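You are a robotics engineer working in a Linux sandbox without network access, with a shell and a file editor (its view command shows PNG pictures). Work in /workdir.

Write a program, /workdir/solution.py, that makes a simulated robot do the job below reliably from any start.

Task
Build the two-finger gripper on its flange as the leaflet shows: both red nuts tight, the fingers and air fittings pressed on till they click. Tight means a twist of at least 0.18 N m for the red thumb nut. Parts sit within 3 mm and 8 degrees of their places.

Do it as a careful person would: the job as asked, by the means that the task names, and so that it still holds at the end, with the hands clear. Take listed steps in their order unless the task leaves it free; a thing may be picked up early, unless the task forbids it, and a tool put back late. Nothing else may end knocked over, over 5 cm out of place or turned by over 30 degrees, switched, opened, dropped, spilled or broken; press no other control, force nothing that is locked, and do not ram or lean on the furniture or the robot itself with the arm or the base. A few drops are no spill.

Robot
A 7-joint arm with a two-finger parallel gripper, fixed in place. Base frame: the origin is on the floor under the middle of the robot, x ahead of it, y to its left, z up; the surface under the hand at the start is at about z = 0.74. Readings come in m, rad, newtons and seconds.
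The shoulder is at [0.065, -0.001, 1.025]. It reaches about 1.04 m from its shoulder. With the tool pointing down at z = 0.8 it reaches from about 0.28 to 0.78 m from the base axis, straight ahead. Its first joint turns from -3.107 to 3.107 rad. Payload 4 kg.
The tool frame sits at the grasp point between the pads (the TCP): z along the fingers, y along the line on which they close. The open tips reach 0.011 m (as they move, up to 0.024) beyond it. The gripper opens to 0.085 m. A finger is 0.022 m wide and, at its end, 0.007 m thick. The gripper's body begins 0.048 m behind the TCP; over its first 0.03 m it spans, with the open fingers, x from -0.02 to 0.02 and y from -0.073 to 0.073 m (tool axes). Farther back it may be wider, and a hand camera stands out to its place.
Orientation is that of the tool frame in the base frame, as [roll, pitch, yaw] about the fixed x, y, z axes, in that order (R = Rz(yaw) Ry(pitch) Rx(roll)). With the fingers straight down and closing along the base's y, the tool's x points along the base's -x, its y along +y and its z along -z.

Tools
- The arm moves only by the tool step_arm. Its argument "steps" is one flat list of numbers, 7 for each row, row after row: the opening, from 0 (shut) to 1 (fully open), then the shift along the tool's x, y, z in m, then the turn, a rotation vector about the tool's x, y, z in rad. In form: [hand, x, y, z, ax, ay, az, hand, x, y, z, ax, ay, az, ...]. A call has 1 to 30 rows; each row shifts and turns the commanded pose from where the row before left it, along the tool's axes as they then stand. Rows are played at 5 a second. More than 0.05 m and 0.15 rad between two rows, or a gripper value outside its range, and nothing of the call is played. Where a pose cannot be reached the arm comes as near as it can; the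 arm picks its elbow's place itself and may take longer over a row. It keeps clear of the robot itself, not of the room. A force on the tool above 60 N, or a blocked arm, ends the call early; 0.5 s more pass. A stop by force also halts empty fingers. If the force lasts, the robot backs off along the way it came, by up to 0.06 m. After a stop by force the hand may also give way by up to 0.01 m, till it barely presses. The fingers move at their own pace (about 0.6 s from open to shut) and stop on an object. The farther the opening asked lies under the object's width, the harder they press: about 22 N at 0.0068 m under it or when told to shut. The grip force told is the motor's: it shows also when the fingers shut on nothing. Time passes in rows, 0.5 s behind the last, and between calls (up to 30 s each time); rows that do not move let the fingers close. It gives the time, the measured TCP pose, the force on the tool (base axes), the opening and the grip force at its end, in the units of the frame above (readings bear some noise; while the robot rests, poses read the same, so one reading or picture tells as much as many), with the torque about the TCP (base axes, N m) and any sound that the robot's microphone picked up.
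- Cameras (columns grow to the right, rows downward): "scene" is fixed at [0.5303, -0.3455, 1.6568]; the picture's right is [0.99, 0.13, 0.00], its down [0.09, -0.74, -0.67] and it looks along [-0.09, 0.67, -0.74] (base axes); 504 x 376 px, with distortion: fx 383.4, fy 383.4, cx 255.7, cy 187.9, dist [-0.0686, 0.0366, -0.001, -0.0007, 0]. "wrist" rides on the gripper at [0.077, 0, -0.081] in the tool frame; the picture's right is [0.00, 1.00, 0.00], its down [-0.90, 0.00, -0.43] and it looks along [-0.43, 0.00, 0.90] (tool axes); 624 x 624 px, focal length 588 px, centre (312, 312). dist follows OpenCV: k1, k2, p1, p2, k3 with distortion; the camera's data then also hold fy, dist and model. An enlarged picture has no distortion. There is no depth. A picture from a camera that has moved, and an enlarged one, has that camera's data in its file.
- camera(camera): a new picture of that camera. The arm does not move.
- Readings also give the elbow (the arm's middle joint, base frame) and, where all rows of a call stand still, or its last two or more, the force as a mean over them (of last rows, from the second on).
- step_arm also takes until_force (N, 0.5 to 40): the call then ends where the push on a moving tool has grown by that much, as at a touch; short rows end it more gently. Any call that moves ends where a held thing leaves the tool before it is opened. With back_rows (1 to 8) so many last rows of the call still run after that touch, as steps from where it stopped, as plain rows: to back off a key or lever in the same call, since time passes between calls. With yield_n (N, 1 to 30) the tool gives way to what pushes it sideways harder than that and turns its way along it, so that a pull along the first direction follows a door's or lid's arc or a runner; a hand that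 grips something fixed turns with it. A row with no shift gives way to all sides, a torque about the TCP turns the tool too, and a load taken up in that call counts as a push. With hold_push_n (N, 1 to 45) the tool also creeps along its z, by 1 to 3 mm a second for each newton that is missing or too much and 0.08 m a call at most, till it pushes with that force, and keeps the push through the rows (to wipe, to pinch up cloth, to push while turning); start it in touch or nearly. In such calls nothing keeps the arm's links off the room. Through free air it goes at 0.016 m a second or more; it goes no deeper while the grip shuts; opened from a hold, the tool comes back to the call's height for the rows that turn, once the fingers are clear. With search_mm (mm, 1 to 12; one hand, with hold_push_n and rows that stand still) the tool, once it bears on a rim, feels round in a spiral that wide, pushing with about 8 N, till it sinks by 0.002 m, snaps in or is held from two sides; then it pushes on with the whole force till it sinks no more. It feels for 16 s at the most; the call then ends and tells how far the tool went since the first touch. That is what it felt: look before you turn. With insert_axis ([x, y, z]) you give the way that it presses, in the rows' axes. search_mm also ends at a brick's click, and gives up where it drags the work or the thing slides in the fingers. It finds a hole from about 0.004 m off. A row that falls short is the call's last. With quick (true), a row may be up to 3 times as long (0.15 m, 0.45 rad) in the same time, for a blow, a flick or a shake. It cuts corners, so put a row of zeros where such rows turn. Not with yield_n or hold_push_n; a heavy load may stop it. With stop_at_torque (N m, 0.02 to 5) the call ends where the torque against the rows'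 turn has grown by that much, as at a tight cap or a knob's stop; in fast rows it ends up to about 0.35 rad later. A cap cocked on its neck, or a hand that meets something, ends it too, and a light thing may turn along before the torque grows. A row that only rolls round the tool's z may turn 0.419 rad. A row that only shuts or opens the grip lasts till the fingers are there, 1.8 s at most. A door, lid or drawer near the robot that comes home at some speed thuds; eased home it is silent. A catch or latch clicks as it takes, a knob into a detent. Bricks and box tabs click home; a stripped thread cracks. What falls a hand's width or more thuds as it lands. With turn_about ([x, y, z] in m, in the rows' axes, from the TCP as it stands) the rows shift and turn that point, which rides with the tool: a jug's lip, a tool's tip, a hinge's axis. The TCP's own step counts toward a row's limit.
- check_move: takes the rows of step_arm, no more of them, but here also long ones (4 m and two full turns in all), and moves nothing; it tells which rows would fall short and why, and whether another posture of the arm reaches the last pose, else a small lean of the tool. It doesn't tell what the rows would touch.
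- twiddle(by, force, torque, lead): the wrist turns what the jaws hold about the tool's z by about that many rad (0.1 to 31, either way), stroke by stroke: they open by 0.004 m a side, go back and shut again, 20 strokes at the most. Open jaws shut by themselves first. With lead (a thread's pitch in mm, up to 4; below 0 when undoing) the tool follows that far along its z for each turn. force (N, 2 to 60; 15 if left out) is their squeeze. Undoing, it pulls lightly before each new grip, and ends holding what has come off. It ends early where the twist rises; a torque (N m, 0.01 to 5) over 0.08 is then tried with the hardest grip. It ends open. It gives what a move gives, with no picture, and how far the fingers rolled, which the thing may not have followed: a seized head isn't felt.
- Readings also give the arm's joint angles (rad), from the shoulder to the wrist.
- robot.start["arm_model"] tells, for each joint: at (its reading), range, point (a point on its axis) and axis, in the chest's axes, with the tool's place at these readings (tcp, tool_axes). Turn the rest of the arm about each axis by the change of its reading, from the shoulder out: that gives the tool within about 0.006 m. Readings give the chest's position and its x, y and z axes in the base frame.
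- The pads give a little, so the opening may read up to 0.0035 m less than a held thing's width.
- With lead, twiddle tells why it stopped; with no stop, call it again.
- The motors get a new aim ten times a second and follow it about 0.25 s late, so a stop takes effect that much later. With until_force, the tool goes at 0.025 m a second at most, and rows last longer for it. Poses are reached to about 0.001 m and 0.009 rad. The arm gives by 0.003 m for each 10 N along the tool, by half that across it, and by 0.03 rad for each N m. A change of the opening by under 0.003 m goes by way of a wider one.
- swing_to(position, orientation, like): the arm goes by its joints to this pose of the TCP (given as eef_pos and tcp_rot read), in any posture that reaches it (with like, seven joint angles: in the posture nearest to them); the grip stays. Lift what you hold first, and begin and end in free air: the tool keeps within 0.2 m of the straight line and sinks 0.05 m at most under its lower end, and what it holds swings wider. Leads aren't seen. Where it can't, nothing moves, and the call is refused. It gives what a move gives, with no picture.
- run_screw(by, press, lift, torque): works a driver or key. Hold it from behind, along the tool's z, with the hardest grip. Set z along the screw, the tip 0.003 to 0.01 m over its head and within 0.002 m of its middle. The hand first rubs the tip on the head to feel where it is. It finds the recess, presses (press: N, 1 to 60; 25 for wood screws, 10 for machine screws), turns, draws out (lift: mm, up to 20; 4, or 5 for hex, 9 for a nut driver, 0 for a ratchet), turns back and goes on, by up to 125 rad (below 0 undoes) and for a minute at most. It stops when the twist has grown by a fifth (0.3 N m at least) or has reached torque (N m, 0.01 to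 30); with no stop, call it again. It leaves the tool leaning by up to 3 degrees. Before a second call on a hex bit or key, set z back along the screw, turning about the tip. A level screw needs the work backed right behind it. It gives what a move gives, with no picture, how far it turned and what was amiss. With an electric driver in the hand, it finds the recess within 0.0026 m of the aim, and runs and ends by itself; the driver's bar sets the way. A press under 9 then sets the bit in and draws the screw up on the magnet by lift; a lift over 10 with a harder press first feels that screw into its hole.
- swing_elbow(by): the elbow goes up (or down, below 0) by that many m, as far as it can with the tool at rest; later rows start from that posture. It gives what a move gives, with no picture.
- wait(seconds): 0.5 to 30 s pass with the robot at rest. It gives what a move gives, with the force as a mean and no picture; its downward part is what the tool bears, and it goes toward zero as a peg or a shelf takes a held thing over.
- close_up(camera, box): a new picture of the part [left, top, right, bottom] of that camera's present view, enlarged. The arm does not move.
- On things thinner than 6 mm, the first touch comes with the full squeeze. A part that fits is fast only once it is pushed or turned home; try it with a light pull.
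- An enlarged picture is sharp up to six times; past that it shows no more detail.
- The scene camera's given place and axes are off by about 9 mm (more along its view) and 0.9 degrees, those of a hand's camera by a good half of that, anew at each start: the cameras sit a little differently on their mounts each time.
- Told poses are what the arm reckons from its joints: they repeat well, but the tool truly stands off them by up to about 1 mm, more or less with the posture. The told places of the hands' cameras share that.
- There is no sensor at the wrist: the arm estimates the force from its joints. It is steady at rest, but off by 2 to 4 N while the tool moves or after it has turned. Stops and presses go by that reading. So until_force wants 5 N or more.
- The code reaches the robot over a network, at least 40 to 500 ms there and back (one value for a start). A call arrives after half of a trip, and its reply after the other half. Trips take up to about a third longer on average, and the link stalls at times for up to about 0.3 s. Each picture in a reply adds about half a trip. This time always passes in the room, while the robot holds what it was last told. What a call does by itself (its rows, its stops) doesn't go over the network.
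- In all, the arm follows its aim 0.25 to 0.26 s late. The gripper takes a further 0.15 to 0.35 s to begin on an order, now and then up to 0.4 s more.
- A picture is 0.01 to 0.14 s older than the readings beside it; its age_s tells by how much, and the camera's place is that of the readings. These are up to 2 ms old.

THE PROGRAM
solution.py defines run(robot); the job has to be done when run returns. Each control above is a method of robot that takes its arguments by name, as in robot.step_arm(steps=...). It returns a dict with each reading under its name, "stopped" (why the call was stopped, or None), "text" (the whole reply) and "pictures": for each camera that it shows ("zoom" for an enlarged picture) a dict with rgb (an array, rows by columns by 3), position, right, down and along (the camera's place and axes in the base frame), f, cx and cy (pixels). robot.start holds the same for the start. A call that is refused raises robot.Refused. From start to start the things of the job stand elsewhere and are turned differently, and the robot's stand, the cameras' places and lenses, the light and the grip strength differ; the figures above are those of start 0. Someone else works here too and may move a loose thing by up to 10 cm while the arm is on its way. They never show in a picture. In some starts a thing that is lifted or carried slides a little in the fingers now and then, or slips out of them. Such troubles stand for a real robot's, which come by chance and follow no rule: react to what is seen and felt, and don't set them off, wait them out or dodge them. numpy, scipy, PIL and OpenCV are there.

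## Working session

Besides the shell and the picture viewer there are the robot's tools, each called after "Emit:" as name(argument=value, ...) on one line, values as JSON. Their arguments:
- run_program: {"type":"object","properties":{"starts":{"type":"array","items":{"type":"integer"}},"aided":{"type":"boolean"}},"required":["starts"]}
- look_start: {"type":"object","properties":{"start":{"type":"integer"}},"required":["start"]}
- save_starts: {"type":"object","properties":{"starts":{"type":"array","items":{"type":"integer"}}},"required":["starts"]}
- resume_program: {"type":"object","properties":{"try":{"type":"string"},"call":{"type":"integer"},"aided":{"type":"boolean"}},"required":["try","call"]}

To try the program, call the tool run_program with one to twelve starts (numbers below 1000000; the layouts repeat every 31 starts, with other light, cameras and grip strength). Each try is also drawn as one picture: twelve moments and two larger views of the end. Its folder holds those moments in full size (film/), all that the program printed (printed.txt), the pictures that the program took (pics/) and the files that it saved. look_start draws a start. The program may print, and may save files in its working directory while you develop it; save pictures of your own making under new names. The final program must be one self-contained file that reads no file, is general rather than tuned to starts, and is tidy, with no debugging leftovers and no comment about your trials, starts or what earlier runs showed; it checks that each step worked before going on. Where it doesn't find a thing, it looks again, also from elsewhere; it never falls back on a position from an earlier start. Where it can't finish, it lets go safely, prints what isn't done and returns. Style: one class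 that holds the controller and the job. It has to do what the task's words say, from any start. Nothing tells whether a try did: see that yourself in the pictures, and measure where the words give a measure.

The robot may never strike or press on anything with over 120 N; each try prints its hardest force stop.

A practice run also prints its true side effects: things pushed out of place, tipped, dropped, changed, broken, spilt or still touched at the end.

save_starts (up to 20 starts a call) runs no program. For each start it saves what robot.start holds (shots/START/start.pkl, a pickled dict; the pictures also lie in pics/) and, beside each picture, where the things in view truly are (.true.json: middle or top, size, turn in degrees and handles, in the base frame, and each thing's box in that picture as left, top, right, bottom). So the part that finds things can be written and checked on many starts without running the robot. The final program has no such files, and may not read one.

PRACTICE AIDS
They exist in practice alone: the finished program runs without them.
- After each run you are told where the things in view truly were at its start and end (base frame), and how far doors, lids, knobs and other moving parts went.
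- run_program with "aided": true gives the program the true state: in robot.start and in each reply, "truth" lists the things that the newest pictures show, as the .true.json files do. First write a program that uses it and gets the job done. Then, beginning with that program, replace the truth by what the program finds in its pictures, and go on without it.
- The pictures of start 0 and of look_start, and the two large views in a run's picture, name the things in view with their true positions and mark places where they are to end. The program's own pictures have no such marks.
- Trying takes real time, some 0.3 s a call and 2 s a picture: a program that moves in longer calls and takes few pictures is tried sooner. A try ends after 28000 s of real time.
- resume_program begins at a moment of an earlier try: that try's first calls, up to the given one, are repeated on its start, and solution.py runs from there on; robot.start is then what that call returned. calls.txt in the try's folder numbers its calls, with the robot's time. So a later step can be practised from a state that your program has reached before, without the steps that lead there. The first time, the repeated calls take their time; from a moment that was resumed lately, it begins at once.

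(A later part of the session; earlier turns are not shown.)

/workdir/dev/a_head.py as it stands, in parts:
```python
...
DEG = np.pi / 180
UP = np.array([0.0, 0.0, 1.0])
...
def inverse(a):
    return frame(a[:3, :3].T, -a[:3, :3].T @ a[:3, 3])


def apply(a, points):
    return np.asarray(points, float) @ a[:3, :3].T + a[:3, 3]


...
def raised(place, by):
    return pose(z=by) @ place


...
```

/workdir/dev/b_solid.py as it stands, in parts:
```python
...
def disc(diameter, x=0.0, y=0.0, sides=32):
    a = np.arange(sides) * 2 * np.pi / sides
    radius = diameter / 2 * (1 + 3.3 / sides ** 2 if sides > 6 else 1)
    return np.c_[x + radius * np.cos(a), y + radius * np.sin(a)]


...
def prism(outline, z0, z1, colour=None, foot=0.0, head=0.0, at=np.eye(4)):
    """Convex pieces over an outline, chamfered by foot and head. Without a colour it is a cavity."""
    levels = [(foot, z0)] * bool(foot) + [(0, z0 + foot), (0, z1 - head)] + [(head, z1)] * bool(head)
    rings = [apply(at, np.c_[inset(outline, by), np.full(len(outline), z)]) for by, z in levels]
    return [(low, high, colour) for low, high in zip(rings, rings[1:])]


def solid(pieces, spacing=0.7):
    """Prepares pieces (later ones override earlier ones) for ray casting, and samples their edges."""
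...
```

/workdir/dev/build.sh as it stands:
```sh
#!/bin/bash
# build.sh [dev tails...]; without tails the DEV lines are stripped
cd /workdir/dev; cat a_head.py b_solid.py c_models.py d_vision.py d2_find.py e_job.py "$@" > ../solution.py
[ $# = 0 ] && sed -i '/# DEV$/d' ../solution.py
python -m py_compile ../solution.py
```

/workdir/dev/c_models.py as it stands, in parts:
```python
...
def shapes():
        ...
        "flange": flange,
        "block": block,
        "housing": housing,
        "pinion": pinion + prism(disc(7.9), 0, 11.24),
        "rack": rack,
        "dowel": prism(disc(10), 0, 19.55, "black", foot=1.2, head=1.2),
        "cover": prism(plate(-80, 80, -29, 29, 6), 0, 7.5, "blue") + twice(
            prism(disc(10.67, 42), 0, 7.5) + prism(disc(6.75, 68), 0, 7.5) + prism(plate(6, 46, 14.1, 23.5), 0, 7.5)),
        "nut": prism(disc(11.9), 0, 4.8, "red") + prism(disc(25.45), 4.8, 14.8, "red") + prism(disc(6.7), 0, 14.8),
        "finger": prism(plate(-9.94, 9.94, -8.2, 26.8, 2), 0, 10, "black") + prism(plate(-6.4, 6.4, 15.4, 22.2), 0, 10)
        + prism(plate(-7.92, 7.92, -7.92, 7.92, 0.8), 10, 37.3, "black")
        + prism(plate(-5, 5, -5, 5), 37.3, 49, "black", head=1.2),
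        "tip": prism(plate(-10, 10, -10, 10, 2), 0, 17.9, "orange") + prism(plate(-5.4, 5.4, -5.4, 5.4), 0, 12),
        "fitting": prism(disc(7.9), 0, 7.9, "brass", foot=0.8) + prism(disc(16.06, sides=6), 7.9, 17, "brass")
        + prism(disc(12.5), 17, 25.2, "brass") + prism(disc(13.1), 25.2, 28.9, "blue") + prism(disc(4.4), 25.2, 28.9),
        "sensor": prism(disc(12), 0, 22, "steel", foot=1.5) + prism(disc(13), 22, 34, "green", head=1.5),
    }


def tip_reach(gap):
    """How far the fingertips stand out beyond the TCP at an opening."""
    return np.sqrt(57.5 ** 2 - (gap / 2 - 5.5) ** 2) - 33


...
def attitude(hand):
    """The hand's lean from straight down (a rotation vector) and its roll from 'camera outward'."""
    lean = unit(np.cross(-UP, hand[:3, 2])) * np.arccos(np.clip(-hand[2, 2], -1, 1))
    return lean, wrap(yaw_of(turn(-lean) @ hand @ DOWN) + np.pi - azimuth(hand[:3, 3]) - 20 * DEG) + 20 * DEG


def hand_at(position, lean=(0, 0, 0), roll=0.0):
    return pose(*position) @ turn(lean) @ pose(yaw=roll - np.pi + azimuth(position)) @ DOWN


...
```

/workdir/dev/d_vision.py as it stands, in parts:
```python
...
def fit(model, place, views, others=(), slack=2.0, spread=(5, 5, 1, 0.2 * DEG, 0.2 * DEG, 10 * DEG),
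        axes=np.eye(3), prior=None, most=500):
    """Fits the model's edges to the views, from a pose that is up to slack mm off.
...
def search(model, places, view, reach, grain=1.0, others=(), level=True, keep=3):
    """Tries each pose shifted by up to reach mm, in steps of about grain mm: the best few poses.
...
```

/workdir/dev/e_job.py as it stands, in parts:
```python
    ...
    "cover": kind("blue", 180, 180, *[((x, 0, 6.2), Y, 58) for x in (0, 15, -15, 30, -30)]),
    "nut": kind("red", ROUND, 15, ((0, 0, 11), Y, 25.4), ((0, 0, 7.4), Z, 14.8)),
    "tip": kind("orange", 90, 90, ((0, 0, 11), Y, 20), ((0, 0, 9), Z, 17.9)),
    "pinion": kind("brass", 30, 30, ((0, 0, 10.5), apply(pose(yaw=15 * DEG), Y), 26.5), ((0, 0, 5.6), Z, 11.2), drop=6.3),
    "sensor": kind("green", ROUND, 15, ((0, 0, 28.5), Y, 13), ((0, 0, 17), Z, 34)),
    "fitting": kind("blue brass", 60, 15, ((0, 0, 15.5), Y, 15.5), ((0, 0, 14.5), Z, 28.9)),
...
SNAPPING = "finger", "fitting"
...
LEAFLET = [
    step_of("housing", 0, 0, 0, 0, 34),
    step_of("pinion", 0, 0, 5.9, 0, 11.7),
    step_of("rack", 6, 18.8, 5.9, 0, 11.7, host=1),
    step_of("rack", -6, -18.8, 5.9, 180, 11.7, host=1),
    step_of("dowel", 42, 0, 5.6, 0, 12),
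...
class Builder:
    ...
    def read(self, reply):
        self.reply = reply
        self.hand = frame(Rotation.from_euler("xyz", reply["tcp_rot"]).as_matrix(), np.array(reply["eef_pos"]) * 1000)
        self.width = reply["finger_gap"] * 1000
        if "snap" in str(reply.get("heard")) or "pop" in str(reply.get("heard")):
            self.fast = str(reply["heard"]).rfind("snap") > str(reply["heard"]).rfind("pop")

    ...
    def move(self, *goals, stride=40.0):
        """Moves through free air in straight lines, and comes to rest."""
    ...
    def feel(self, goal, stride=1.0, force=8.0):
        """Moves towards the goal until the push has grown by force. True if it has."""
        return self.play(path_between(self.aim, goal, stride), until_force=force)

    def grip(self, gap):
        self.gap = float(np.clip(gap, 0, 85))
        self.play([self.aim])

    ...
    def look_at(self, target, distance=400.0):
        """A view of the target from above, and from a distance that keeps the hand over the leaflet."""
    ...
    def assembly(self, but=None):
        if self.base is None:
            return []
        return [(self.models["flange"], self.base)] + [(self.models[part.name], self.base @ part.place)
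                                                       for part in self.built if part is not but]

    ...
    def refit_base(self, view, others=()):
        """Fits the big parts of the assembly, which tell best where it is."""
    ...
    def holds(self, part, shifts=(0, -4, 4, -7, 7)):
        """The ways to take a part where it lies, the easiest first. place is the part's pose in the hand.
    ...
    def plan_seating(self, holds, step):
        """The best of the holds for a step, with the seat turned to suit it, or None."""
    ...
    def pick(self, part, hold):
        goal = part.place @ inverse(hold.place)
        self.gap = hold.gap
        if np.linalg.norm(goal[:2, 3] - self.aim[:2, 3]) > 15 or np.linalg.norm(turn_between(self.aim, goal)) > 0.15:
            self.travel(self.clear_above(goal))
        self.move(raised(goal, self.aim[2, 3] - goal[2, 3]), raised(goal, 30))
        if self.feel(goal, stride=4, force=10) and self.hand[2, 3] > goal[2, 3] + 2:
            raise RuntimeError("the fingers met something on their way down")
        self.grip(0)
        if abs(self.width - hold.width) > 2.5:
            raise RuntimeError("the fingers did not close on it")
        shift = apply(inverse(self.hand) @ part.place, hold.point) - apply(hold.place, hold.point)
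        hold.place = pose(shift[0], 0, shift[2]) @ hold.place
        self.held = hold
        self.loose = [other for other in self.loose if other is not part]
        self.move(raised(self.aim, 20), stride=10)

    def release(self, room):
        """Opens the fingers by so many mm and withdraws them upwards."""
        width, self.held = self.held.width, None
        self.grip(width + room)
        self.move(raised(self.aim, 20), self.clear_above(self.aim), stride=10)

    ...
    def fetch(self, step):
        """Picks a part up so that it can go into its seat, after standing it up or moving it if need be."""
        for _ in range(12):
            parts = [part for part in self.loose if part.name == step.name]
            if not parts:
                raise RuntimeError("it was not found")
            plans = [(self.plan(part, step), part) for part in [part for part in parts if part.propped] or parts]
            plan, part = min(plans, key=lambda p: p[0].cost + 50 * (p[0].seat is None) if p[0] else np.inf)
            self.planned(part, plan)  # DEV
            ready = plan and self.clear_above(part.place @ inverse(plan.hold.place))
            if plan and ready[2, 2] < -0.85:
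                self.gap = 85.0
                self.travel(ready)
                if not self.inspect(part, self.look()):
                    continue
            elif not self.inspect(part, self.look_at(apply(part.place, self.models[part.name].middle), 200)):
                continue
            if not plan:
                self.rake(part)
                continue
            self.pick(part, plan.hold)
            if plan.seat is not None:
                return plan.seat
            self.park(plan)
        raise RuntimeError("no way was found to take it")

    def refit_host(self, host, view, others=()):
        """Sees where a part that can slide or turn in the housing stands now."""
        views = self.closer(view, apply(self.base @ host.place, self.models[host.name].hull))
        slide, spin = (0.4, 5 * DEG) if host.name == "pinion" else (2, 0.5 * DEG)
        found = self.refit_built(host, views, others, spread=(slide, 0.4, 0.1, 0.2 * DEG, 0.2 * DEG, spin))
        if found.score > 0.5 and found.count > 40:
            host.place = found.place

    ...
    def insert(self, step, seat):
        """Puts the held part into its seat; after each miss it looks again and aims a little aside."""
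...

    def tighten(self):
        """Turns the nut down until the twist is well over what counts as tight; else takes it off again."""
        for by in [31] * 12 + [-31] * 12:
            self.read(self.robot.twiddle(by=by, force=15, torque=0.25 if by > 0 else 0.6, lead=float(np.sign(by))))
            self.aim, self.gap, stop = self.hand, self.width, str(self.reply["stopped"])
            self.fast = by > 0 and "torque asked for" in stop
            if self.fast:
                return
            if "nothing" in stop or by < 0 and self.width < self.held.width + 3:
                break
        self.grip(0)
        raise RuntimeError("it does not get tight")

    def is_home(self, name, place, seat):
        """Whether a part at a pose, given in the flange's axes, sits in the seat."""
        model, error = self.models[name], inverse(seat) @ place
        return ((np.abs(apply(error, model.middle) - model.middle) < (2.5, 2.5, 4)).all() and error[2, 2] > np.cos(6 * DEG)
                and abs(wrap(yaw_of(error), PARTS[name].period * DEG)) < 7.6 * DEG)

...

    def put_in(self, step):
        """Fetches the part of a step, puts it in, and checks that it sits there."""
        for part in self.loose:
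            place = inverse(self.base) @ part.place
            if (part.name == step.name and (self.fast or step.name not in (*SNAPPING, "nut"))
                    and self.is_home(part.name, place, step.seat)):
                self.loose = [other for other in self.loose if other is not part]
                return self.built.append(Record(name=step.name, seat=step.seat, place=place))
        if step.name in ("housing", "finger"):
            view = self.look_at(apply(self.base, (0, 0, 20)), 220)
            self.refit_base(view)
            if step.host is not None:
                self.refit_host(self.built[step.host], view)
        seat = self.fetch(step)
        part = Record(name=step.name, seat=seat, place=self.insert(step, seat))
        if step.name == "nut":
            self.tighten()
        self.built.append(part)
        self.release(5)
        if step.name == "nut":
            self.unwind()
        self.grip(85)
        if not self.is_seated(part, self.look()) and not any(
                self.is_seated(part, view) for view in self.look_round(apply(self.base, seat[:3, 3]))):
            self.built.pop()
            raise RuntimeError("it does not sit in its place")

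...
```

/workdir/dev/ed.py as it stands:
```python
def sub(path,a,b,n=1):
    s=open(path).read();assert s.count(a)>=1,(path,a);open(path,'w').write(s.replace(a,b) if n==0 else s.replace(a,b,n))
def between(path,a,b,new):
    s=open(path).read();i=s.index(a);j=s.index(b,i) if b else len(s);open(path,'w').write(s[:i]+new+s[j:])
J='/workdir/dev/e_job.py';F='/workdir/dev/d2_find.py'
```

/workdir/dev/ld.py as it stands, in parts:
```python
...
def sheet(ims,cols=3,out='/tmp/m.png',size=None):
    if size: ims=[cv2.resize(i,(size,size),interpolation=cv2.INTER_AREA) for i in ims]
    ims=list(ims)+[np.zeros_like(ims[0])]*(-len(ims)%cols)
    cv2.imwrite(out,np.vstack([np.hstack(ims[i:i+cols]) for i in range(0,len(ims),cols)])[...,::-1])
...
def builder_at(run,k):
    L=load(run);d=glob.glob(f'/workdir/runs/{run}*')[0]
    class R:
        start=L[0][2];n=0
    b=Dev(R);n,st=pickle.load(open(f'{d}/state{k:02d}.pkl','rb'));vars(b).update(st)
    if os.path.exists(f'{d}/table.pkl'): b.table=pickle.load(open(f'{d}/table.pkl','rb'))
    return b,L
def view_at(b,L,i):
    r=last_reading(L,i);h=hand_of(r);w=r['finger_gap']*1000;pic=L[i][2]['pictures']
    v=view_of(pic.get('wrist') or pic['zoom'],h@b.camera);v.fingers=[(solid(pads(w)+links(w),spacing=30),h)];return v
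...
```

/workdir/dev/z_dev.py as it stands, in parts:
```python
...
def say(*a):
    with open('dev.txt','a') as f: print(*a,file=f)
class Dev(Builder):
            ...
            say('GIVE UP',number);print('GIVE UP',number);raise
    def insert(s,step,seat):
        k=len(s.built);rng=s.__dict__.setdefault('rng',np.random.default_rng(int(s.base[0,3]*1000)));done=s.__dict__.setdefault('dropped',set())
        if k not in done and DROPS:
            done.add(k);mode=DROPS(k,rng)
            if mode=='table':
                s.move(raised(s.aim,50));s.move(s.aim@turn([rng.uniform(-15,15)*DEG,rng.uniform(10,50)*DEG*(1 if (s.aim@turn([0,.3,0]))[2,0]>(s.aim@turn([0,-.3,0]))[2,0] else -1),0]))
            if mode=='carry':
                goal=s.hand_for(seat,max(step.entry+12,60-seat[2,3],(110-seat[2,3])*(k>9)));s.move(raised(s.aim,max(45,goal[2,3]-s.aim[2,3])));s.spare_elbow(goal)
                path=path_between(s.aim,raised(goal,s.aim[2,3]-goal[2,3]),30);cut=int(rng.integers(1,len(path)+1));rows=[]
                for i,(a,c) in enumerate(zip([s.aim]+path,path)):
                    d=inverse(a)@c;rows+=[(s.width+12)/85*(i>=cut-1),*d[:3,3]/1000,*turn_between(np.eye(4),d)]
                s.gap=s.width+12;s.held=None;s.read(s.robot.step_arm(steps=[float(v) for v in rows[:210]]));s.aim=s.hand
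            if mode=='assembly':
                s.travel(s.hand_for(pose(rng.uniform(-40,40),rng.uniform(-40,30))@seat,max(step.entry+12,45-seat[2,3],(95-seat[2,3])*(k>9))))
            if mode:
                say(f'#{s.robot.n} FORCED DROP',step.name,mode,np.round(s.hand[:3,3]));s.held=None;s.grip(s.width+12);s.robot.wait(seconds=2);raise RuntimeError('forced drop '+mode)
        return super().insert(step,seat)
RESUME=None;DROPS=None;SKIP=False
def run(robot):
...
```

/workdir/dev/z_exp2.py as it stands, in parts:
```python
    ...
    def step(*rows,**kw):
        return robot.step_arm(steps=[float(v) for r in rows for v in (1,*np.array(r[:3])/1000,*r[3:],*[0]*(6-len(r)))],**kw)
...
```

```bash
cd /workdir; for s in 3 8 9 10 11 12 13 14; do echo == $s; grep -E "INSERT (rack|finger|pinion|tip|housing|cover)" runs/028_start$s/dev.txt | sed 's/  */ /g; s/\[ /[/g; s/ F .*//; s/clicked//; s/INSERT//' | cut -c1-120; done
```

```text
== 3
#63  housing aside push 12 height 31.14  False shift [0. 0.] off [0.56 -0.37]
#65  housing aside [0. 0.] height 0.24  False shift [0. 0.] off [-0.14 -0.45]
#83  pinion aside [0. 0.] height 6.38  False shift [0. 0.] off [0.38 0.05]
#103  rack aside [0. 0.] height -0.28  False shift [-0.01 -0.35] off [0.38 0.16]
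#124  rack aside [0. 0.] height -0.17  False shift [-0.02 0.35] off [-0.13 -0.16]
#179  cover aside [0. 0.] height 0.15  False shift [0. 0.] off [0.3 -0.04]
#271  finger aside [0. 0.] height -0.41  True shift [0.03 0.55] off [0.01 -0.57]
#295  finger aside [0. 0.] height -0.51  True shift [-0.02 0.29] off [0.06 -0.03]
#315  tip aside [0. 0.] height 0.13  False shift [-0.08 0.69] off [0.33 -0.6 ]
#335  tip aside [0. 0.] height -0.54  False shift [-0.15 0.54] off [1.56 0.09]
== 8
#61  housing aside push 12 height 4.80  False shift [0. 0.] off [0.01 0.07]
#62  housing aside push 18 height 4.40  False shift [0. 0.] off [-0.07 0.04]
#63  housing aside [0. 0.] height 4.40  False shift [0. 0.] off [0.07 0.04]
#69  housing aside [-0.5 0. ] height 0.41  False shift [-0.5 0. ] off [0.49 0.56]
#87  pinion aside [0. 0.] height 6.77  False shift [0. 0.] off [-0.28 -0.38]
#107  rack aside [0. 0.] height -0.27  False shift [-0.05 -0.35] off [-0.89 0.31]
#128  rack aside [0. 0.] height 0.37  False shift [0.2 0.35] off [-0.46 -0.12]
#187  cover aside [0. 0.] height 0.32  False shift [0. 0.] off [-0.09 0. ]
#256  finger aside [0. 0.] height 7.92  False shift [-0.68 1.08] off [-0.02 0.67]
#263  finger aside [0. -0.4] height -0.78  True shift [-0.66 1.59] off [0.24 -1.34]
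#287  finger aside [0. 0.] height -0.23  True shift [0.48 0.25] off [0.12 -0.53]
#307  tip aside [0. 0.] height 0.31  False shift [-0.8 1.24] off [-0.34 -0.6 ]
#327  tip aside [0. 0.] height 0.54  False shift [0.53 0.35] off [-0.36 0.97]
== 9
#59  housing aside [0. 0.] height -0.09  False shift [0. 0.] off [0.12 0.32]
#116  pinion aside [0. 0.] height 6.04  False shift [0. 0.] off [0.22 -0.17]
#137  rack aside [0. 0.] height 11.26  False shift [0.01 -0.35] off [-0.38 0.58]
#144  rack aside [0.1 -0.2] height -0.19  False shift [0.14 -0.55] off [-0.25 -0.22]
#205  rack aside [0. 0.] height 12.91  False shift [0.01 0.35] off [0.13 -1.08]
#212  rack aside [0. -0.1] height 0.44  False shift [0. 0.25] off [-0.48 -0.02]
#268  cover aside [0. 0.] height 0.04  False shift [0. 0.] off [0.14 -0.07]
#341  finger aside [0. 0.] height -0.52  True shift [0.24 1.09] off [-0.2 -0.39]
#365  finger aside [0. 0.] height -0.71  True shift [0.78 -0.1 ] off [0.28 0.04]
#385  tip aside [0. 0.] height 0.25  False shift [0.25 1.32] off [0.05 0.46]
#405  tip aside [0. 0.] height 0.01  False shift [0.58 0.63] off [-0.12 -1.04]
== 10
#60  housing aside [0. 0.] height 0.27  False shift [0. 0.] off [-0.35 0.03]
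#78  pinion aside [0. 0.] height 5.45  False shift [0. 0.] off [-0.04 0.32]
#98  rack aside [0. 0.] height -0.35  False shift [0. -0.35] off [-0.38 0.79]
#118  rack aside [0. 0.] height 11.69  False shift [-0.19 0.35] off [0.36 -0.51]
#125  rack aside [0.1 -0.2] height -0.08  False shift [-0.09 0.15] off [-0.16 -0.35]
#181  cover aside [0. 0.] height 0.15  False shift [0. 0.] off [-0.21 -0.14]
#250  finger aside [0. 0.] height -1.67  True shift [0.1 -0. ] off [-0.08 0.39]
#274  finger aside [0. 0.] height -0.75  True shift [-0.26 -0.27] off [-0.56 -0.1 ]
#294  tip aside [0. 0.] height 0.54  False shift [0.66 0.53] off [0.38 0.11]
#314  tip aside [0. 0.] height -0.70  False shift [0.02 0.04] off [1.45 -0.44]
== 11
#59  housing aside [0. 0.] height -0.10  False shift [0. 0.] off [0.64 0.43]
#77  pinion aside [0. 0.] height 6.25  False shift [0. 0.] off [-0.59 -0.08]
#136  rack aside [0. 0.] height -0.28  False shift [-0.01 -0.35] off [-0.1 -0.34]
#157  rack aside [0. 0.] height -0.23  False shift [0.02 0.35] off [-0.06 -0.08]
#212  cover aside [0. 0.] height 0.10  False shift [0. 0.] off [0.25 0.22]
#297  finger aside push 12 height 0.02  False shift [0.02 -0.7 ] off [-0.12 0.67]
#298  finger aside [0. 0.] height -1.08  True shift [0.02 -0.7 ] off [-0.26 0.86]
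#322  finger aside [0. 0.] height -0.28  True shift [-0.28 -0.44] off [-0.11 -0.89]
#342  tip aside push 12 height 8.65  False shift [0.04 0.46] off [0.12 -0.32]
#343  tip aside [0. 0.] height 0.05  False shift [0.04 0.46] off [0.37 -0.25]
#363  tip aside [0. 0.] height 0.57  False shift [-0.24 0.44] off [0.39 -0.45]
== 12
#59  housing aside [0. 0.] height 0.04  False shift [0. 0.] off [0.06 0.39]
#77  pinion aside [0. 0.] height 5.87  False shift [0. 0.] off [-0.06 -0.24]
#97  rack aside [0. 0.] height -0.15  False shift [-0.01 -0.35] off [-0.05 -0.45]
#118  rack aside [0. 0.] height 0.01  False shift [0. 0.35] off [-0.22 0.08]
#177  cover aside [0. 0.] height 0.00  False shift [0. 0.] off [0.28 -0.1 ]
#249  finger aside [0. 0.] height -0.59  True shift [0.01 0.2 ] off [0.02 0.2 ]
#273  finger aside [0. 0.] height -0.24  True shift [0.1 -0.2] off [-0.81 -0.35]
#293  tip aside [0. 0.] height -0.36  False shift [0.05 1.09] off [-0.05 0.11]
#313  tip aside [0. 0.] height -0.14  False shift [0.82 0.84] off [0.33 -0.42]
== 13
#58  housing aside [0. 0.] height 0.60  False shift [0. 0.] off [-0.14 0.11]
#76  pinion aside [0. 0.] height 6.29  False shift [0. 0.] off [0.11 0.04]
#96  rack aside [0. 0.] height -0.23  False shift [0.02 -0.35] off [0.29 0.74]
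#116  rack aside [0. 0.] height 0.20  False shift [0. 0.35] off [-0.01 -0.07]
#206  cover aside [0. 0.] height 0.49  False shift [0. 0.] off [-0.21 0.28]
== 14
#102  housing aside [0. 0.] height -0.07  False shift [0. 0.] off [-0.13 -0.01]
#120  pinion aside [0. 0.] height 6.23  False shift [0. 0.] off [-0.12 -0.13]
#140  rack aside [0. 0.] height -0.89  False shift [0.01 -0.35] off [-0.43 0.53]
#160  rack aside [0. 0.] height 12.78  False shift [0.12 0.35] off [0.31 0.01]
#167  rack aside [0.5 0.1] height 1.29  False shift [0.66 0.45] off [-0.03 0.26]
#222  cover aside [0. 0.] height 0.11  False shift [0. 0.] off [-0.19 -0.11]
#291  finger aside [0. 0.] height -0.67  True shift [-0.27 -0.56] off [0.05 0.93]
#315  finger aside push 12 height 7.08  False shift [0.56 0.48] off [-0.56 -0.12]
#316  finger aside [0. 0.] height -0.82  True shift [0.56 0.48] off [0.31 0.16]
#336  tip aside [0. 0.] height 0.11  False shift [-0.25 0.84] off [0.03 0.08]
#356  tip aside [0. 0.] height -0.03  False shift [0.43 1.24] off [0.55 0.18]
```

```bash
cd /workdir; awk '{n=substr($1,2)+0; if(n>=450) print}' runs/028_start9/dev.txt | cut -c1-150; head -3 runs/028_start9/dev.txt | cut -c1-200; for s in 3 8 10 11 12 14; do grep "built sensor" runs/028_start$s/dev.txt; done
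```

```text
#452 guess sensor[0.72, 0.74, 0.04]: score 0.74 n 169 d [0.1  0.75 0.  ] [ 0.  -0.  -9.9]
#453 loose sensor[(0.75,716),(0.75,716)]: score 0.75 n 716 d [ 0.15  0.77 -0.  ] [-0.  0.  1.]
#457 picked gap 13.2 force 31.9
#461 held sensor: score 0.73 n 726 d [ 0.45 -0.05 -0.19] [ 0.6 -0.1 -0. ]
#461 base: score 0.95 n 447 d [0.05 0.36 0.29] [-0.1  0.1 -0.1]
#463 INSERT sensor aside [0. 0.] height -0.18 clicked False shift [0. 0.] off [0.42 0.07] F [-0.1, -2.1, 6.9]
#467 base: score 0.97 n 446 d [ 0.04 -0.29 -0.01] [ 0.  0. -0.]
#468 built sensor: score 0.92 n 552 d [0.14 1.47 2.43] [-0.7 -0.1 -0. ]
#471 base: score 0.93 n 478 d [ 0.27  0.07 -0.1 ] [-0. -0.  0.]
#472 built cover: score 0.93 n 906 d [-0.08  0.07  0.08] [-0.6 -0.1  0. ]
#472 base: score 0.94 n 479 d [ 0.02  0.   -0.07] [-0. -0. -0.]
#473 built nut: score 0.83 n 369 d [-0.58 -0.68 -0.02] [-0.2 -0.4 -0. ]
#473 base: score 0.94 n 480 d [ 0.01 -0.   -0.05] [-0. -0. -0.]
#474 built nut: score 0.78 n 438 d [-0.16 -0.69  0.29] [0.4 1.  0. ]
#474 base: score 0.94 n 482 d [ 0.01  0.   -0.03] [-0. -0. -0.]
#475 built finger: score 0.91 n 652 d [-0.2  -0.76 -0.03] [0.8 0.3 0.2]
#475 base: score 0.94 n 481 d [ 0.   -0.   -0.02] [-0. -0. -0.]
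#476 built finger: score 0.91 n 640 d [-0.21 -0.65  1.72] [ 0.6  0.  -0.2]
#476 base: score 0.94 n 481 d [ 0.   -0.   -0.02] [-0. -0. -0.]
#477 built tip: score 1.00 n 438 d [-0.2  -0.56  0.87] [0.1 0.2 0.1]
#477 base: score 0.93 n 485 d [ 0.   -0.   -0.01] [-0. -0. -0.]
#478 built tip: score 1.00 n 438 d [-0.12 -0.71  0.85] [0.1 0.2 0.1]
#478 base: score 0.93 n 485 d [ 0.01  0.   -0.01] [-0. -0. -0.]
#479 built fitting: score 0.95 n 648 d [-0.14  0.04  0.75] [ 0.4 -0.  -0.1]
#479 base: score 0.93 n 485 d [ 0.   -0.   -0.01] [-0. -0. -0.]
#480 built fitting: score 0.97 n 466 d [-0.16 -0.32  1.29] [ 0.5 -0.1  0.1]
#480 base: score 0.93 n 485 d [ 0.    0.   -0.01] [-0. -0. -0.]
#481 built sensor: score 0.97 n 444 d [-1.24 -1.32  2.35] [ 0.4  0.1 -0. ]
#484 base: score 0.93 n 515 d [-0.63 -0.35 -0.06] [ 0.  0. -0.]
#485 built sensor: score 0.96 n 448 d [ 0.91 -1.25  1.92] [ 0.4  0.3 -0. ]
#488 base: score 0.93 n 474 d [ 0.21 -0.03  0.25] [ 0.  0. -0.]
#489 built sensor: score 0.94 n 562 d [-0.13  0.55  1.68] [-0.   0.2 -0. ]
#489 RECOVER
CAL True [ 74.97   5.84 -79.18]
#42 SURVEY 0 cpu 11 block(220,411)0.94 housing(368,498)0.97 cover(718,98)0.99 nut(602,253)0.94 nut(590,349)0.91 tip(554,45)1.0 tip(463,196)1.0 pinion(662,273)0.95 sensor(364,326)0.84 fitting(388,180)0
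#45 base: score 0.95 n 1056 d [ 0.37  0.52 -0.22] [-0. -0.  0.]
#398 built sensor: score 0.91 n 552 d [-0.14  1.18  2.07] [-0.5 -0.1  0. ]
#411 built sensor: score 0.92 n 448 d [-0.74 -1.03  0.61] [ 0.2 -0.1  0. ]
#392 built sensor: score 0.92 n 558 d [0.18 1.31 2.69] [-0.7 -0.  -0. ]
#405 built sensor: score 0.94 n 444 d [-0.91 -1.3   1.62] [ 0.3  0.1 -0. ]
#409 built sensor: score 0.93 n 444 d [ 1.16 -1.34  1.49] [ 0.2  0.3 -0. ]
#413 built sensor: score 0.92 n 562 d [0.02 0.5  1.1 ] [-0.1  0.2 -0. ]
#381 built sensor: score 0.92 n 560 d [-0.28  1.01  2.45] [-0.5 -0.   0. ]
#394 built sensor: score 0.94 n 444 d [-0.78 -1.11  1.81] [0.1 0.2 0. ]
#398 built sensor: score 0.95 n 444 d [ 1.14 -1.28  1.35] [0.1 0.4 0. ]
#468 built sensor: score 0.92 n 554 d [-0.3   1.27  2.29] [-0.6  0.   0. ]
#481 built sensor: score 0.94 n 444 d [-0.97 -1.29  2.03] [0.2 0.  0. ]
#485 built sensor: score 0.95 n 448 d [ 0.99 -1.29  1.75] [0.3 0.3 0. ]
#489 built sensor: score 0.94 n 562 d [-0.06  0.61  1.55] [-0.2  0.1  0. ]
#376 built sensor: score 0.93 n 556 d [0.32 0.99 2.37] [-0.8  0.1  0. ]
#389 built sensor: score 0.95 n 444 d [-1.03 -1.25  2.23] [ 0.3 -0.1  0. ]
#393 built sensor: score 0.93 n 444 d [ 0.99 -0.84  2.16] [0.2 0.1 0. ]
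#397 built sensor: score 0.93 n 566 d [-0.16  0.39  1.5 ] [-0.2 -0.1  0. ]
#420 built sensor: score 0.93 n 562 d [0.38 1.34 2.64] [-0.8 -0.1  0. ]
#433 built sensor: score 0.94 n 448 d [-1.03 -1.65  1.94] [0.4 0.1 0. ]
#437 built sensor: score 0.97 n 444 d [ 1.01 -1.58  1.68] [0.4 0.2 0. ]
#441 built sensor: score 0.91 n 562 d [-0.05  0.41  1.2 ] [0.1 0.2 0. ]
```

```bash
cd /workdir/dev; cat > t21.py <<'E'
exec(open('/workdir/dev/ld.py').read())
run='028_start9';b,L=builder_at(run,15)
ims=[]
for i in (453,461,468,481):
    v=view_at(b,L,i);ims.append((255*(v.rgb/255)**0.8).astype('u1'))
for f in ('o453_loose_sensor','o461_held_sensor','o468_built_sensor','o481_built_sensor'):
    ims.append(cv2.imread(f'/workdir/runs/{run}/{f}.jpg')[...,::-1])
sheet(ims,4,size=480)
E
python t21.py; cat b_solid.py
```

```text
# ----------------------------------------------------------- solid models

def disc(diameter, x=0.0, y=0.0, sides=32):
    a = np.arange(sides) * 2 * np.pi / sides
    radius = diameter / 2 * (1 + 3.3 / sides ** 2 if sides > 6 else 1)
    return np.c_[x + radius * np.cos(a), y + radius * np.sin(a)]


def plate(x0, x1, y0, y1, radius=0.0):
    corners = [(x1 - radius, y1 - radius), (x0 + radius, y1 - radius),
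               (x0 + radius, y0 + radius), (x1 - radius, y0 + radius)]
    if not radius:
        return np.array(corners, float)
    arc = np.linspace(0, np.pi / 2, 6)
    return np.vstack([np.c_[x + radius * np.cos(arc + i * np.pi / 2), y + radius * np.sin(arc + i * np.pi / 2)]
                      for i, (x, y) in enumerate(corners)])


def inset(outline, by):
    side = unit(np.roll(outline, -1, 0) - outline)[:, ::-1] * [-1, 1]
    before = np.roll(side, 1, 0)
    return outline + by * (side + before) / (1 + (side * before).sum(1, keepdims=True))


def prism(outline, z0, z1, colour=None, foot=0.0, head=0.0, at=np.eye(4)):
    """Convex pieces over an outline, chamfered by foot and head. Without a colour it is a cavity."""
    levels = [(foot, z0)] * bool(foot) + [(0, z0 + foot), (0, z1 - head)] + [(head, z1)] * bool(head)
    rings = [apply(at, np.c_[inset(outline, by), np.full(len(outline), z)]) for by, z in levels]
    return [(low, high, colour) for low, high in zip(rings, rings[1:])]


def solid(pieces, spacing=0.7):
    """Prepares pieces (later ones override earlier ones) for ray casting, and samples their edges."""
    planes, first, edges = [], [], []
    for low, high, _ in pieces:
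        low_next, high_next = np.roll(low, -1, 0), np.roll(high, -1, 0)
        sides = unit(np.cross(low_next - low, high - low))
        axis = unit(np.cross(low[1] - low[0], low[2] - low[1]))
        first.append(sum(map(len, planes)))
        normals = np.vstack([sides, axis, -axis])
        planes.append(np.c_[normals, (normals * np.vstack([low, high[0], low[0]])).sum(1)])
        edges += [np.stack([low, low_next, sides, sides], 1), np.stack([high, high_next, sides, sides], 1),
                  np.stack([low, high, sides, np.roll(sides, 1, 0)], 1)]
        edges[-3][:, 3], edges[-2][:, 3] = -axis, axis
    edges = np.vstack(edges)
    corners = np.vstack([np.vstack(p[:2]) for p in pieces if p[2]])
    model = Record(planes=np.vstack(planes).astype("f4"), first=np.array(first),
                   colours=np.array([p[2] or "" for p in pieces] + [""]),
                   hull=corners[ConvexHull(corners).vertices], middle=(corners.min(0) + corners.max(0)) / 2)
    model.radius = np.linalg.norm(model.hull - model.middle, axis=1).max()
    length = np.linalg.norm(edges[:, 1] - edges[:, 0], axis=1)
    count = np.ceil(length / spacing).astype(int)
    which = np.repeat(np.arange(len(edges)), count)
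    share = np.concatenate([(np.arange(n) + 0.5) / n for n in count])
    start, end, face_a, face_b = edges[which].transpose(1, 0, 2)
    points, along = start + share[:, None] * (end - start), unit(end - start)
    smooth = (face_a * face_b).sum(1) > 0.9

    # An edge is real unless the material all round it is flat and of one colour.
    a = (np.arange(12) + 0.5) * np.pi / 6
    across = np.cross(along, face_a)
    circle = points[:, None] + 0.08 * (np.cos(a)[:, None] * face_a[:, None] + np.sin(a)[:, None] * across[:, None])
    around = np.vstack([colour_at(model, part) for part in np.array_split(circle, len(circle) // 500 + 1)])
    filled = (around != "").sum(1)
    changes = (around != np.roll(around, 1, 1)).sum(1)
    real = (filled > 0) & (filled < 12) & ((filled != 6) | (changes > 2) | smooth)
    keep = np.random.default_rng(0).permutation(np.flatnonzero(real & ~smooth))
    model.sharp = Record(points=points[keep], along=along[keep])
    keep = np.random.default_rng(0).permutation(np.flatnonzero(real & smooth))
    model.round = Record(points=points[keep], along=along[keep], face_a=face_a[keep], face_b=face_b[keep])
    (x0, y0, _), (x1, y1, _) = corners.min(0), corners.max(0)
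    rays = unit(np.mgrid[x0:x1:6 * spacing, y0:y1:6 * spacing, -2000:-1999].reshape(3, -1).T)
    tops = 2000 * UP + rays * np.minimum(cast(model, pose(), 2000 * UP, rays)[0], 1e4)[:, None]
    scatter = np.random.default_rng(0).uniform(corners.min(0), corners.max(0), (5000, 3))
    model.inner = scatter[colour_at(model, scatter) != ""]
    model.dots = np.vstack([model.sharp.points[::4], model.round.points[::12], tops[tops[:, 2] > -100]])
    return model


def last_piece(inside):
    """The index of the last true entry along the last axis, or -1."""
    return (inside * np.arange(1, inside.shape[-1] + 1, dtype="i1")).max(-1) - 1


def colour_at(model, points):
    height = points.astype("f4") @ model.planes[:, :3].T - model.planes[:, 3]
    return model.colours[last_piece(np.maximum.reduceat(height, model.first, axis=-1) < 0)]


def cast(model, place, eye, rays):
    """Distance and colour of the first material that unit rays from eye meet."""
    eye, rays = apply(inverse(place), eye), rays @ place[:3, :3]
    distance, colour = np.full(len(rays), np.inf), np.full(len(rays), "", model.colours.dtype)
    near = np.flatnonzero(np.linalg.norm(np.cross(rays, model.middle - eye), axis=1) < model.radius)
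    if len(near):
        slope = rays[near].astype("f4") @ model.planes[:, :3].T + np.float32(1e-9)
        reach = (model.planes[:, 3] - model.planes[:, :3] @ eye.astype("f4")) / slope
        enter = np.maximum.reduceat(np.where(slope < 0, reach, 0), model.first, axis=1)
        leave = np.minimum.reduceat(np.where(slope > 0, reach, 1e6), model.first, axis=1)
        material = model.colours != ""
        trial = np.where(material[:-1], enter, leave) + 0.01
        piece = last_piece((enter[:, None] < trial[..., None]) & (trial[..., None] < leave[:, None]))
        trial[~material[piece]] = np.inf
        rows, best = np.arange(len(near)), trial.argmin(1)
        distance[near] = trial[rows, best]
        colour[near] = np.where(np.isfinite(distance[near]), model.colours[piece[rows, best]], "")
    return distance, colour
```

View /tmp/m.png

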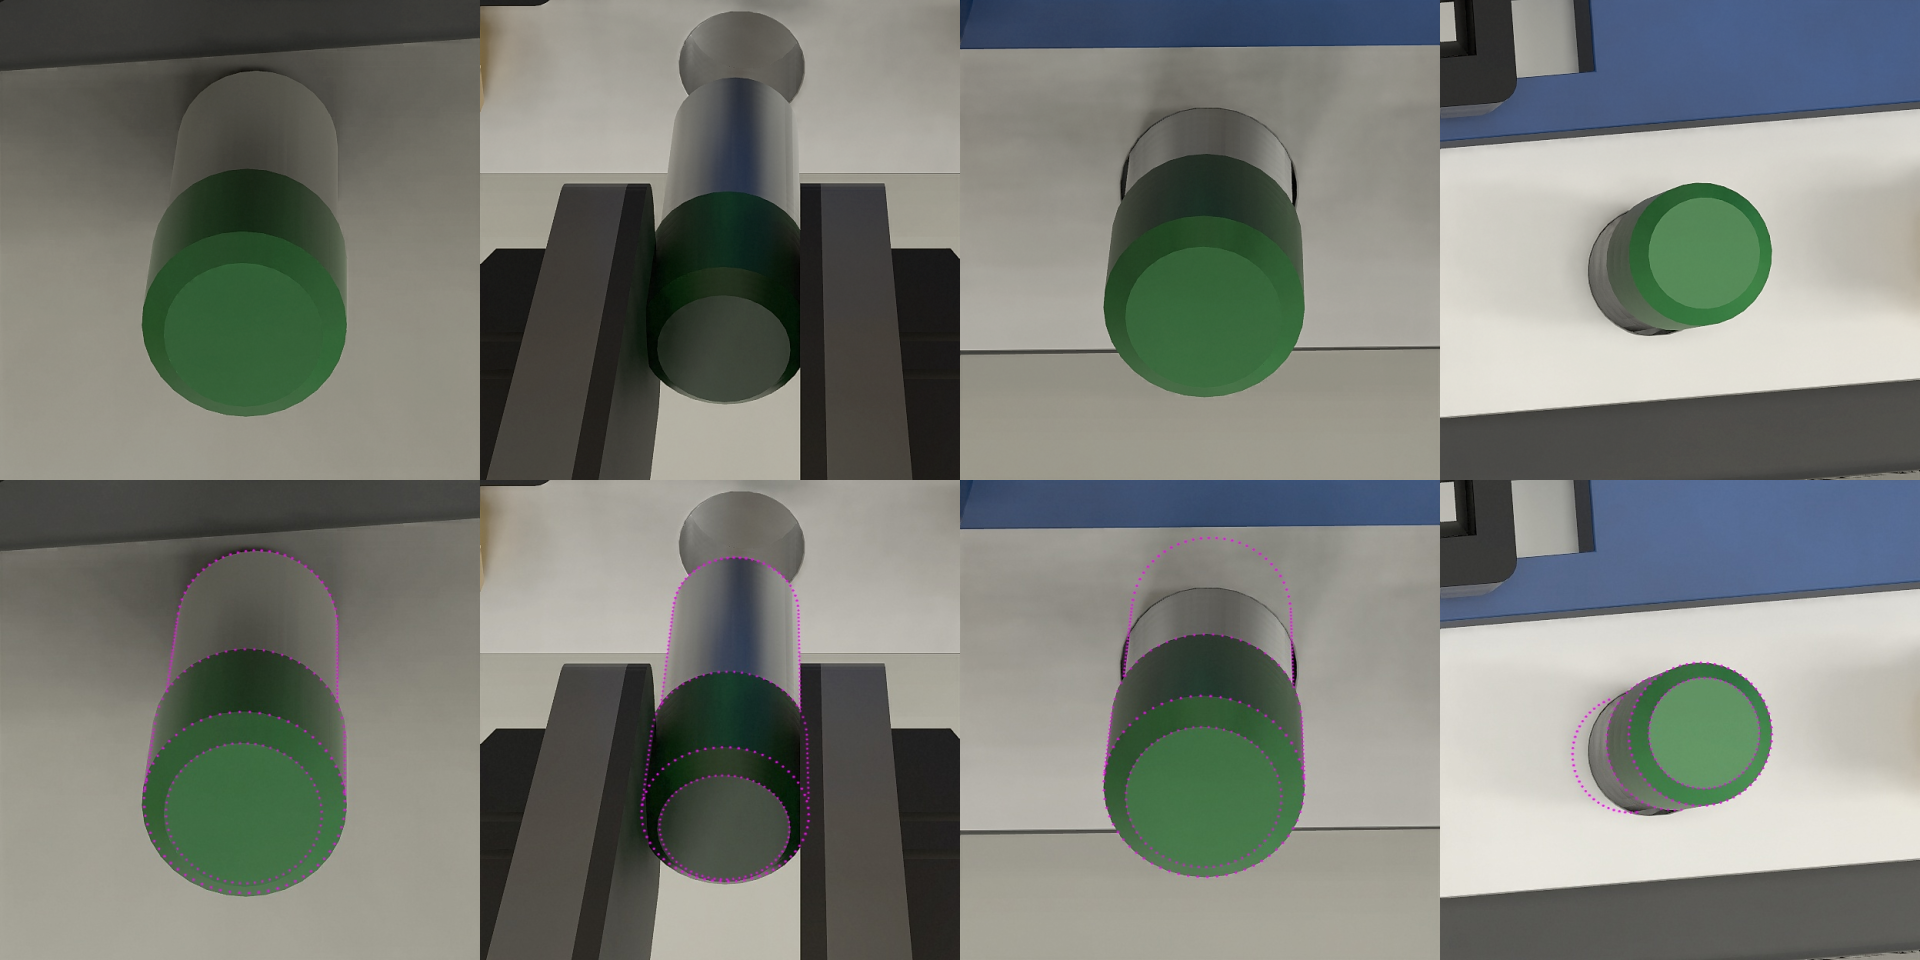

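```bash
cd /workdir/dev; cat > t21.py <<'E'
exec(open('/workdir/dev/ld.py').read())
data=[]
for run,i in (('028_start9',468),('028_start8',392),('028_start10',381),('028_start12',376),('028_start14',420)):
    b,L=builder_at(run,15);V=[view_at(b,L,i-1),view_at(b,L,i)];b.refit_base(V[0]);data.append((b,V))
for d,d2,ch in (13,12,1.5),(13.2,12,1.5),(13.3,12,1.5),(13.4,12,1.5),(13.2,12,1.6),(13.3,12,1.6),(13.4,12,1.6):
    m=solid(prism(disc(d2), 0, 22, "steel", foot=1.5) + prism(disc(d), 22, 34, "green", head=ch));out=[]
    for b,V in data:
        s=b.base@LEAFLET[15].seat
        r=fit(m,s,V,b.assembly(),spread=(0.5,0.5,2,DEG,DEG,1e-4),axes=b.base[:3,:3]);out.append([*(inverse(s)@r.place)[:3,3],r.score])
    print(d,d2,ch,np.mean(out,0),np.std(out,0))
E
mkdir -p /tmp/w; cd /tmp/w; python /workdir/dev/t21.py; cd /workdir/runs; python - <<'E'
import re,glob,collections,numpy as np
S=collections.defaultdict(list)
for f in sorted(glob.glob('028*/dev.txt')):
    prev=None;after=False
    for l in open(f):
        if 'INSERT' in l: after=l.split()[2]
        m=re.search(r'built (\w+): score ([0-9.]+) n \d+ d \[([^]]*)\]',l)
        if m and m[1]==after: S[m[1]].append([float(m[2]),*map(float,m[3].split())]);after=None
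for n in S: print(n,'min',np.min(S[n],0),'max',np.max(S[n],0),'mean z',np.mean(S[n],0)[3].round(2))
E
```

```text
13 12 1.5 [0.15 1.08 2.65 0.93] [0.21 0.16 0.08 0.01]
13.2 12 1.5 [0.11 0.24 0.52 0.93] [0.18 0.16 0.14 0.01]
13.3 12 1.5 [ 0.1  -0.21 -0.59  0.93] [0.14 0.18 0.2  0.01]
13.4 12 1.5 [ 0.05 -0.66 -1.68  0.92] [0.12 0.18 0.24 0.01]
13.2 12 1.6 [0.12 0.4  0.79 0.89] [0.18 0.15 0.15 0.01]
13.3 12 1.6 [ 0.11 -0.05 -0.26  0.9 ] [0.14 0.17 0.21 0.01]
13.4 12 1.6 [ 0.08 -0.5  -1.31  0.91] [0.11 0.18 0.24 0.01]
housing min [ 0.86 -0.05 -0.03 -0.06] max [0.96 0.03 0.01 0.12] mean z 0.02
pinion min [ 0.78 -0.3  -0.2  -0.88] max [0.9  0.35 0.38 0.06] mean z -0.26
rack min [ 0.71 -0.42 -0.28 -1.03] max [0.95 0.97 0.72 0.38] mean z -0.12
dowel min [ 0.89 -0.22 -0.21 -0.14] max [0.96 0.27 0.49 0.67] mean z 0.3
cover min [ 0.98 -0.06 -0.06 -0.03] max [0.99 0.12 0.03 0.25] mean z 0.14
nut min [ 0.76 -0.5  -0.22  0.93] max [0.79 0.36 0.88 1.59] mean z 1.21
finger min [ 0.71 -0.25 -0.98 -0.46] max [0.89 0.64 1.15 0.27] mean z -0.13
tip min [ 0.94 -0.33 -0.53  0.02] max [1.   0.64 0.52 0.76] mean z 0.41
fitting min [ 0.9  -0.2  -0.43 -0.59] max [0.96 0.08 0.27 0.61] mean z -0.1
sensor min [ 0.91 -0.3   0.99  2.07] max [0.93 0.38 1.47 2.69] mean z 2.42
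```

```bash
cd /workdir/dev; python - <<'E'
from ed import *
sub('c_models.py','prism(disc(13), 22, 34','prism(disc(13.25), 22, 34')
sub('c_models.py','disc(25.45)','disc(25.6)')
sub(J,'((0, 0, 28.5), Y, 13)','((0, 0, 28.5), Y, 13.2)')
sub(J,'((0, 0, 11), Y, 25.4)','((0, 0, 11), Y, 25.6)')
sub(J,'''        self.loose = [other for other in self.loose if other is not part]
        self.move(raised(self.aim, 20), stride=10)
''','''        self.loose = [other for other in self.loose if other is not part]
''')
sub(J,'''            self.pick(part, plan.hold)
            if plan.seat''','''            self.pick(part, plan.hold)
            self.move(raised(self.aim, 20), stride=10)
            if plan.seat''')
between(J,'    def tighten(self):','    def is_home(','''    def tighten(self, seat):
        """Turns the nut down until the twist is well over what counts as tight; else takes it off again.

        The hand drifts while it turns, so it is set round the nut afresh whenever it is open.
        """
        centre = apply(self.base @ seat, (5 + tip_reach(self.held.width)) * UP)
        for by in [31] * 12 + [-31] * 12:
            if self.width > self.held.width + 3:
                self.feel(hand_at(centre, roll=attitude(self.aim)[1]), stride=2)
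            elif by < 0:
                break
            self.read(self.robot.twiddle(by=by, force=15, torque=0.25 if by > 0 else 0.6, lead=float(np.sign(by))))
            self.aim, self.gap = self.hand, self.width
            if self.width < self.held.width / 2:
                raise RuntimeError("it slipped out of the fingers")
            if by > 0 and "torque asked for" in str(self.reply["stopped"]):
                return
        self.grip(0)
        raise RuntimeError("it does not get tight")

''')
between(J,'    def put_in(self, step):','        self.built.append(part)\n        self.release(5)','''    def lying_in_seat(self, step):
        """The loose part of a step that has come to lie in its seat, or a nut on its stud; else None."""
        heights = (0, 5) if step.name == "nut" else (0,) if self.fast or step.name not in SNAPPING else ()
        for part, height in product(self.loose, heights):
            if part.name == step.name and self.is_home(part.name, inverse(self.base) @ part.place, raised(step.seat, height)):
                return part
        return None

    def put_in(self, step):
        """Fetches the part of a step, puts it in, and checks that it sits there."""
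        there = self.lying_in_seat(step)
        if there and step.name != "nut":
            self.loose = [other for other in self.loose if other is not there]
            return self.built.append(Record(name=step.name, seat=step.seat, place=inverse(self.base) @ there.place))
        if step.name in ("housing", "finger"):
            view = self.look_at(apply(self.base, (0, 0, 20)), 220)
            self.refit_base(view)
            if step.host is not None:
                self.refit_host(self.built[step.host], view)
        if there:
            there.place = self.base @ step.seat
            plan = self.plan_seating(self.holds(there), step)
            if not plan:
                raise RuntimeError("the fingers cannot get at it")
            self.pick(there, plan.hold)
        seat = step.seat if there else self.fetch(step)
        part = Record(name=step.name, seat=seat, place=seat if there else self.insert(step, seat))
        if step.name == "nut":
            self.tighten(seat)
''')
E
grep -n "fast" e_job.py
```

```text
88:        self.goal, self.shunned, self.vain, self.fast = self.hand, [], [], False
97:            self.fast = str(reply["heard"]).rfind("snap") > str(reply["heard"]).rfind("pop")
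661:            return self.fast if snaps else self.height_over(seat) < (step.entry - 1.2 if step.name == "nut" else drop + 2)
663:        self.fast = False
744:        heights = (0, 5) if step.name == "nut" else (0,) if self.fast or step.name not in SNAPPING else ()
793:        self.fast = False
```

```bash
cd /workdir/dev; python - <<'E'
from ed import *
sub('z_dev.py',"    def insert(s,step,seat):","""    def tighten(s,seat):
        if STUD and not s.__dict__.get('studded'):
            s.studded=True;s.read(s.robot.twiddle(by=STUD,force=15,torque=0.25,lead=1.0));s.aim,s.gap=s.hand,s.width;s.held=None
            say(f'#{s.robot.n} FORCED STUD');raise RuntimeError('forced stud')
        super().tighten(seat)
    def insert(s,step,seat):""")
sub('z_dev.py','SKIP=False','SKIP=False;STUD=0')
E
cat > z_drop2.py <<'E'
STUD=4
def DROPS(k,rng):
    if k==0:
        DROPS.plan={int(j):rng.choice(['carry','carry','assembly']) for j in rng.choice([1,2,3,4,5,8,9,10,11,12,13,14,15],4,replace=False)}
        print({k:str(v) for k,v in sorted(DROPS.plan.items())})
    return DROPS.plan.get(k)
E
./build.sh z_dev.py z_drop2.py
```

```text
(no output)
```

Emit:
run_program(starts=[13,0,1,2,4,5,6,7])

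```text
start 13: the simulator could not run this start; take another

start 0: the simulator could not run this start; take another

start 1: the simulator could not run this start; take another

start 2: the simulator could not run this start; take another

start 4: the simulator could not run this start; take another

start 5: the program ran to its end; ended at 2903 s after 1250 calls; force stops 0; side effects: gr sensor on the floor; picture: runs/029_start5/film.png
truly, at the start (base frame, m): gripper housing middle [0.357, 0.636, 0.749], turned 59.0 degrees; brass pinion middle [0.289, 0.257, 0.746], turned 19.0 degrees; gripper cover middle [0.701, 0.218, 0.744], turned 39.0 degrees; toothed rack middle [0.275, 0.479, 0.755], turned 106.0 degrees; dowel pin middle [0.265, 0.57, 0.75], turned 112.0 degrees; finger tip middle [0.349, 0.296, 0.749], turned 30.0 degrees; toothed rack middle [0.456, 0.549, 0.755], turned 12.0 degrees; dowel pin middle [0.187, 0.552, 0.75], turned 134.0 degrees; finger tip middle [0.611, 0.383, 0.749], turned -124.0 degrees; jaw sensor middle [0.47, 0.176, 0.757], turned -144.0 degrees; snap-on finger middle [0.536, 0.382, 0.764], turned -23.0 degrees; red thumb nut middle [0.645, 0.012, 0.747], turned 118.0 degrees; air fitting middle [0.413, 0.139, 0.754], turned 1.0 degrees; snap-on finger middle [0.392, 0.215, 0.764], turned 85.0 degrees; red thumb nut middle [0.598, 0.143, 0.747], turned -102.0 degrees; air fitting middle [0.529, 0.494, 0.754], turned 133.0 degrees
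truly, at the end (base frame, m): gripper housing middle [0.463, 0.321, 0.765], turned -45.0 degrees; gripper cover middle [0.472, 0.331, 0.778], turned -45.0 degrees; toothed rack middle [0.489, 0.338, 0.777], turned -45.0 degrees; dowel pin middle [0.502, 0.301, 0.772], turned 74.0 degrees; finger tip middle [0.491, 0.312, 0.83], turned -46.0 degrees; toothed rack middle [0.456, 0.323, 0.777], turned 135.0 degrees; finger tip middle [0.454, 0.349, 0.83], turned -135.0 degrees; jaw sensor middle [0.347, 0.422, 0.006], turned 36.0 degrees; snap-on finger middle [0.447, 0.342, 0.807], turned 135.0 degrees; red thumb nut middle [0.424, 0.378, 0.789], turned 126.0 degrees; air fitting middle [0.418, 0.324, 0.781], turned -105.0 degrees; snap-on finger middle [0.498, 0.318, 0.807], turned -45.0 degrees; red thumb nut middle [0.52, 0.282, 0.789], turned -105.0 degrees; air fitting middle [0.466, 0.276, 0.781], turned 75.0 degrees; parts block middle [0.221, 0.412, 0.747], turned -45.0 degrees; gripper leaflet middle [0.69, 0.548, 0.873], turned -45.0 degrees
{3: 'carry', 9: 'carry', 14: 'assembly', 15: 'carry'}
Step 4, rack: forced drop carry
Step 8, nut: forced stud
Step 10, finger: forced drop carry
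Step 15, fitting: forced drop assembly
Step 16, sensor: forced drop carry
Step 16, sensor: it was not found
Step 16, sensor: it was not found
Step 16, sensor: it was not found
Step 16, sensor: it was not found
Step 16, sensor: it was not found
Step 16, sensor: it was not found
Step 16, sensor: it was not found
Step 16, sensor: it was not found
Step 16, sensor: it was not found
Stopped: the sensor could not be fitted. Parts not fitted: sensor.
END t 2903.1 calls 1250 built 15

start 6: the simulator could not run this start; take another

start 7: the simulator could not run this start; take another
```

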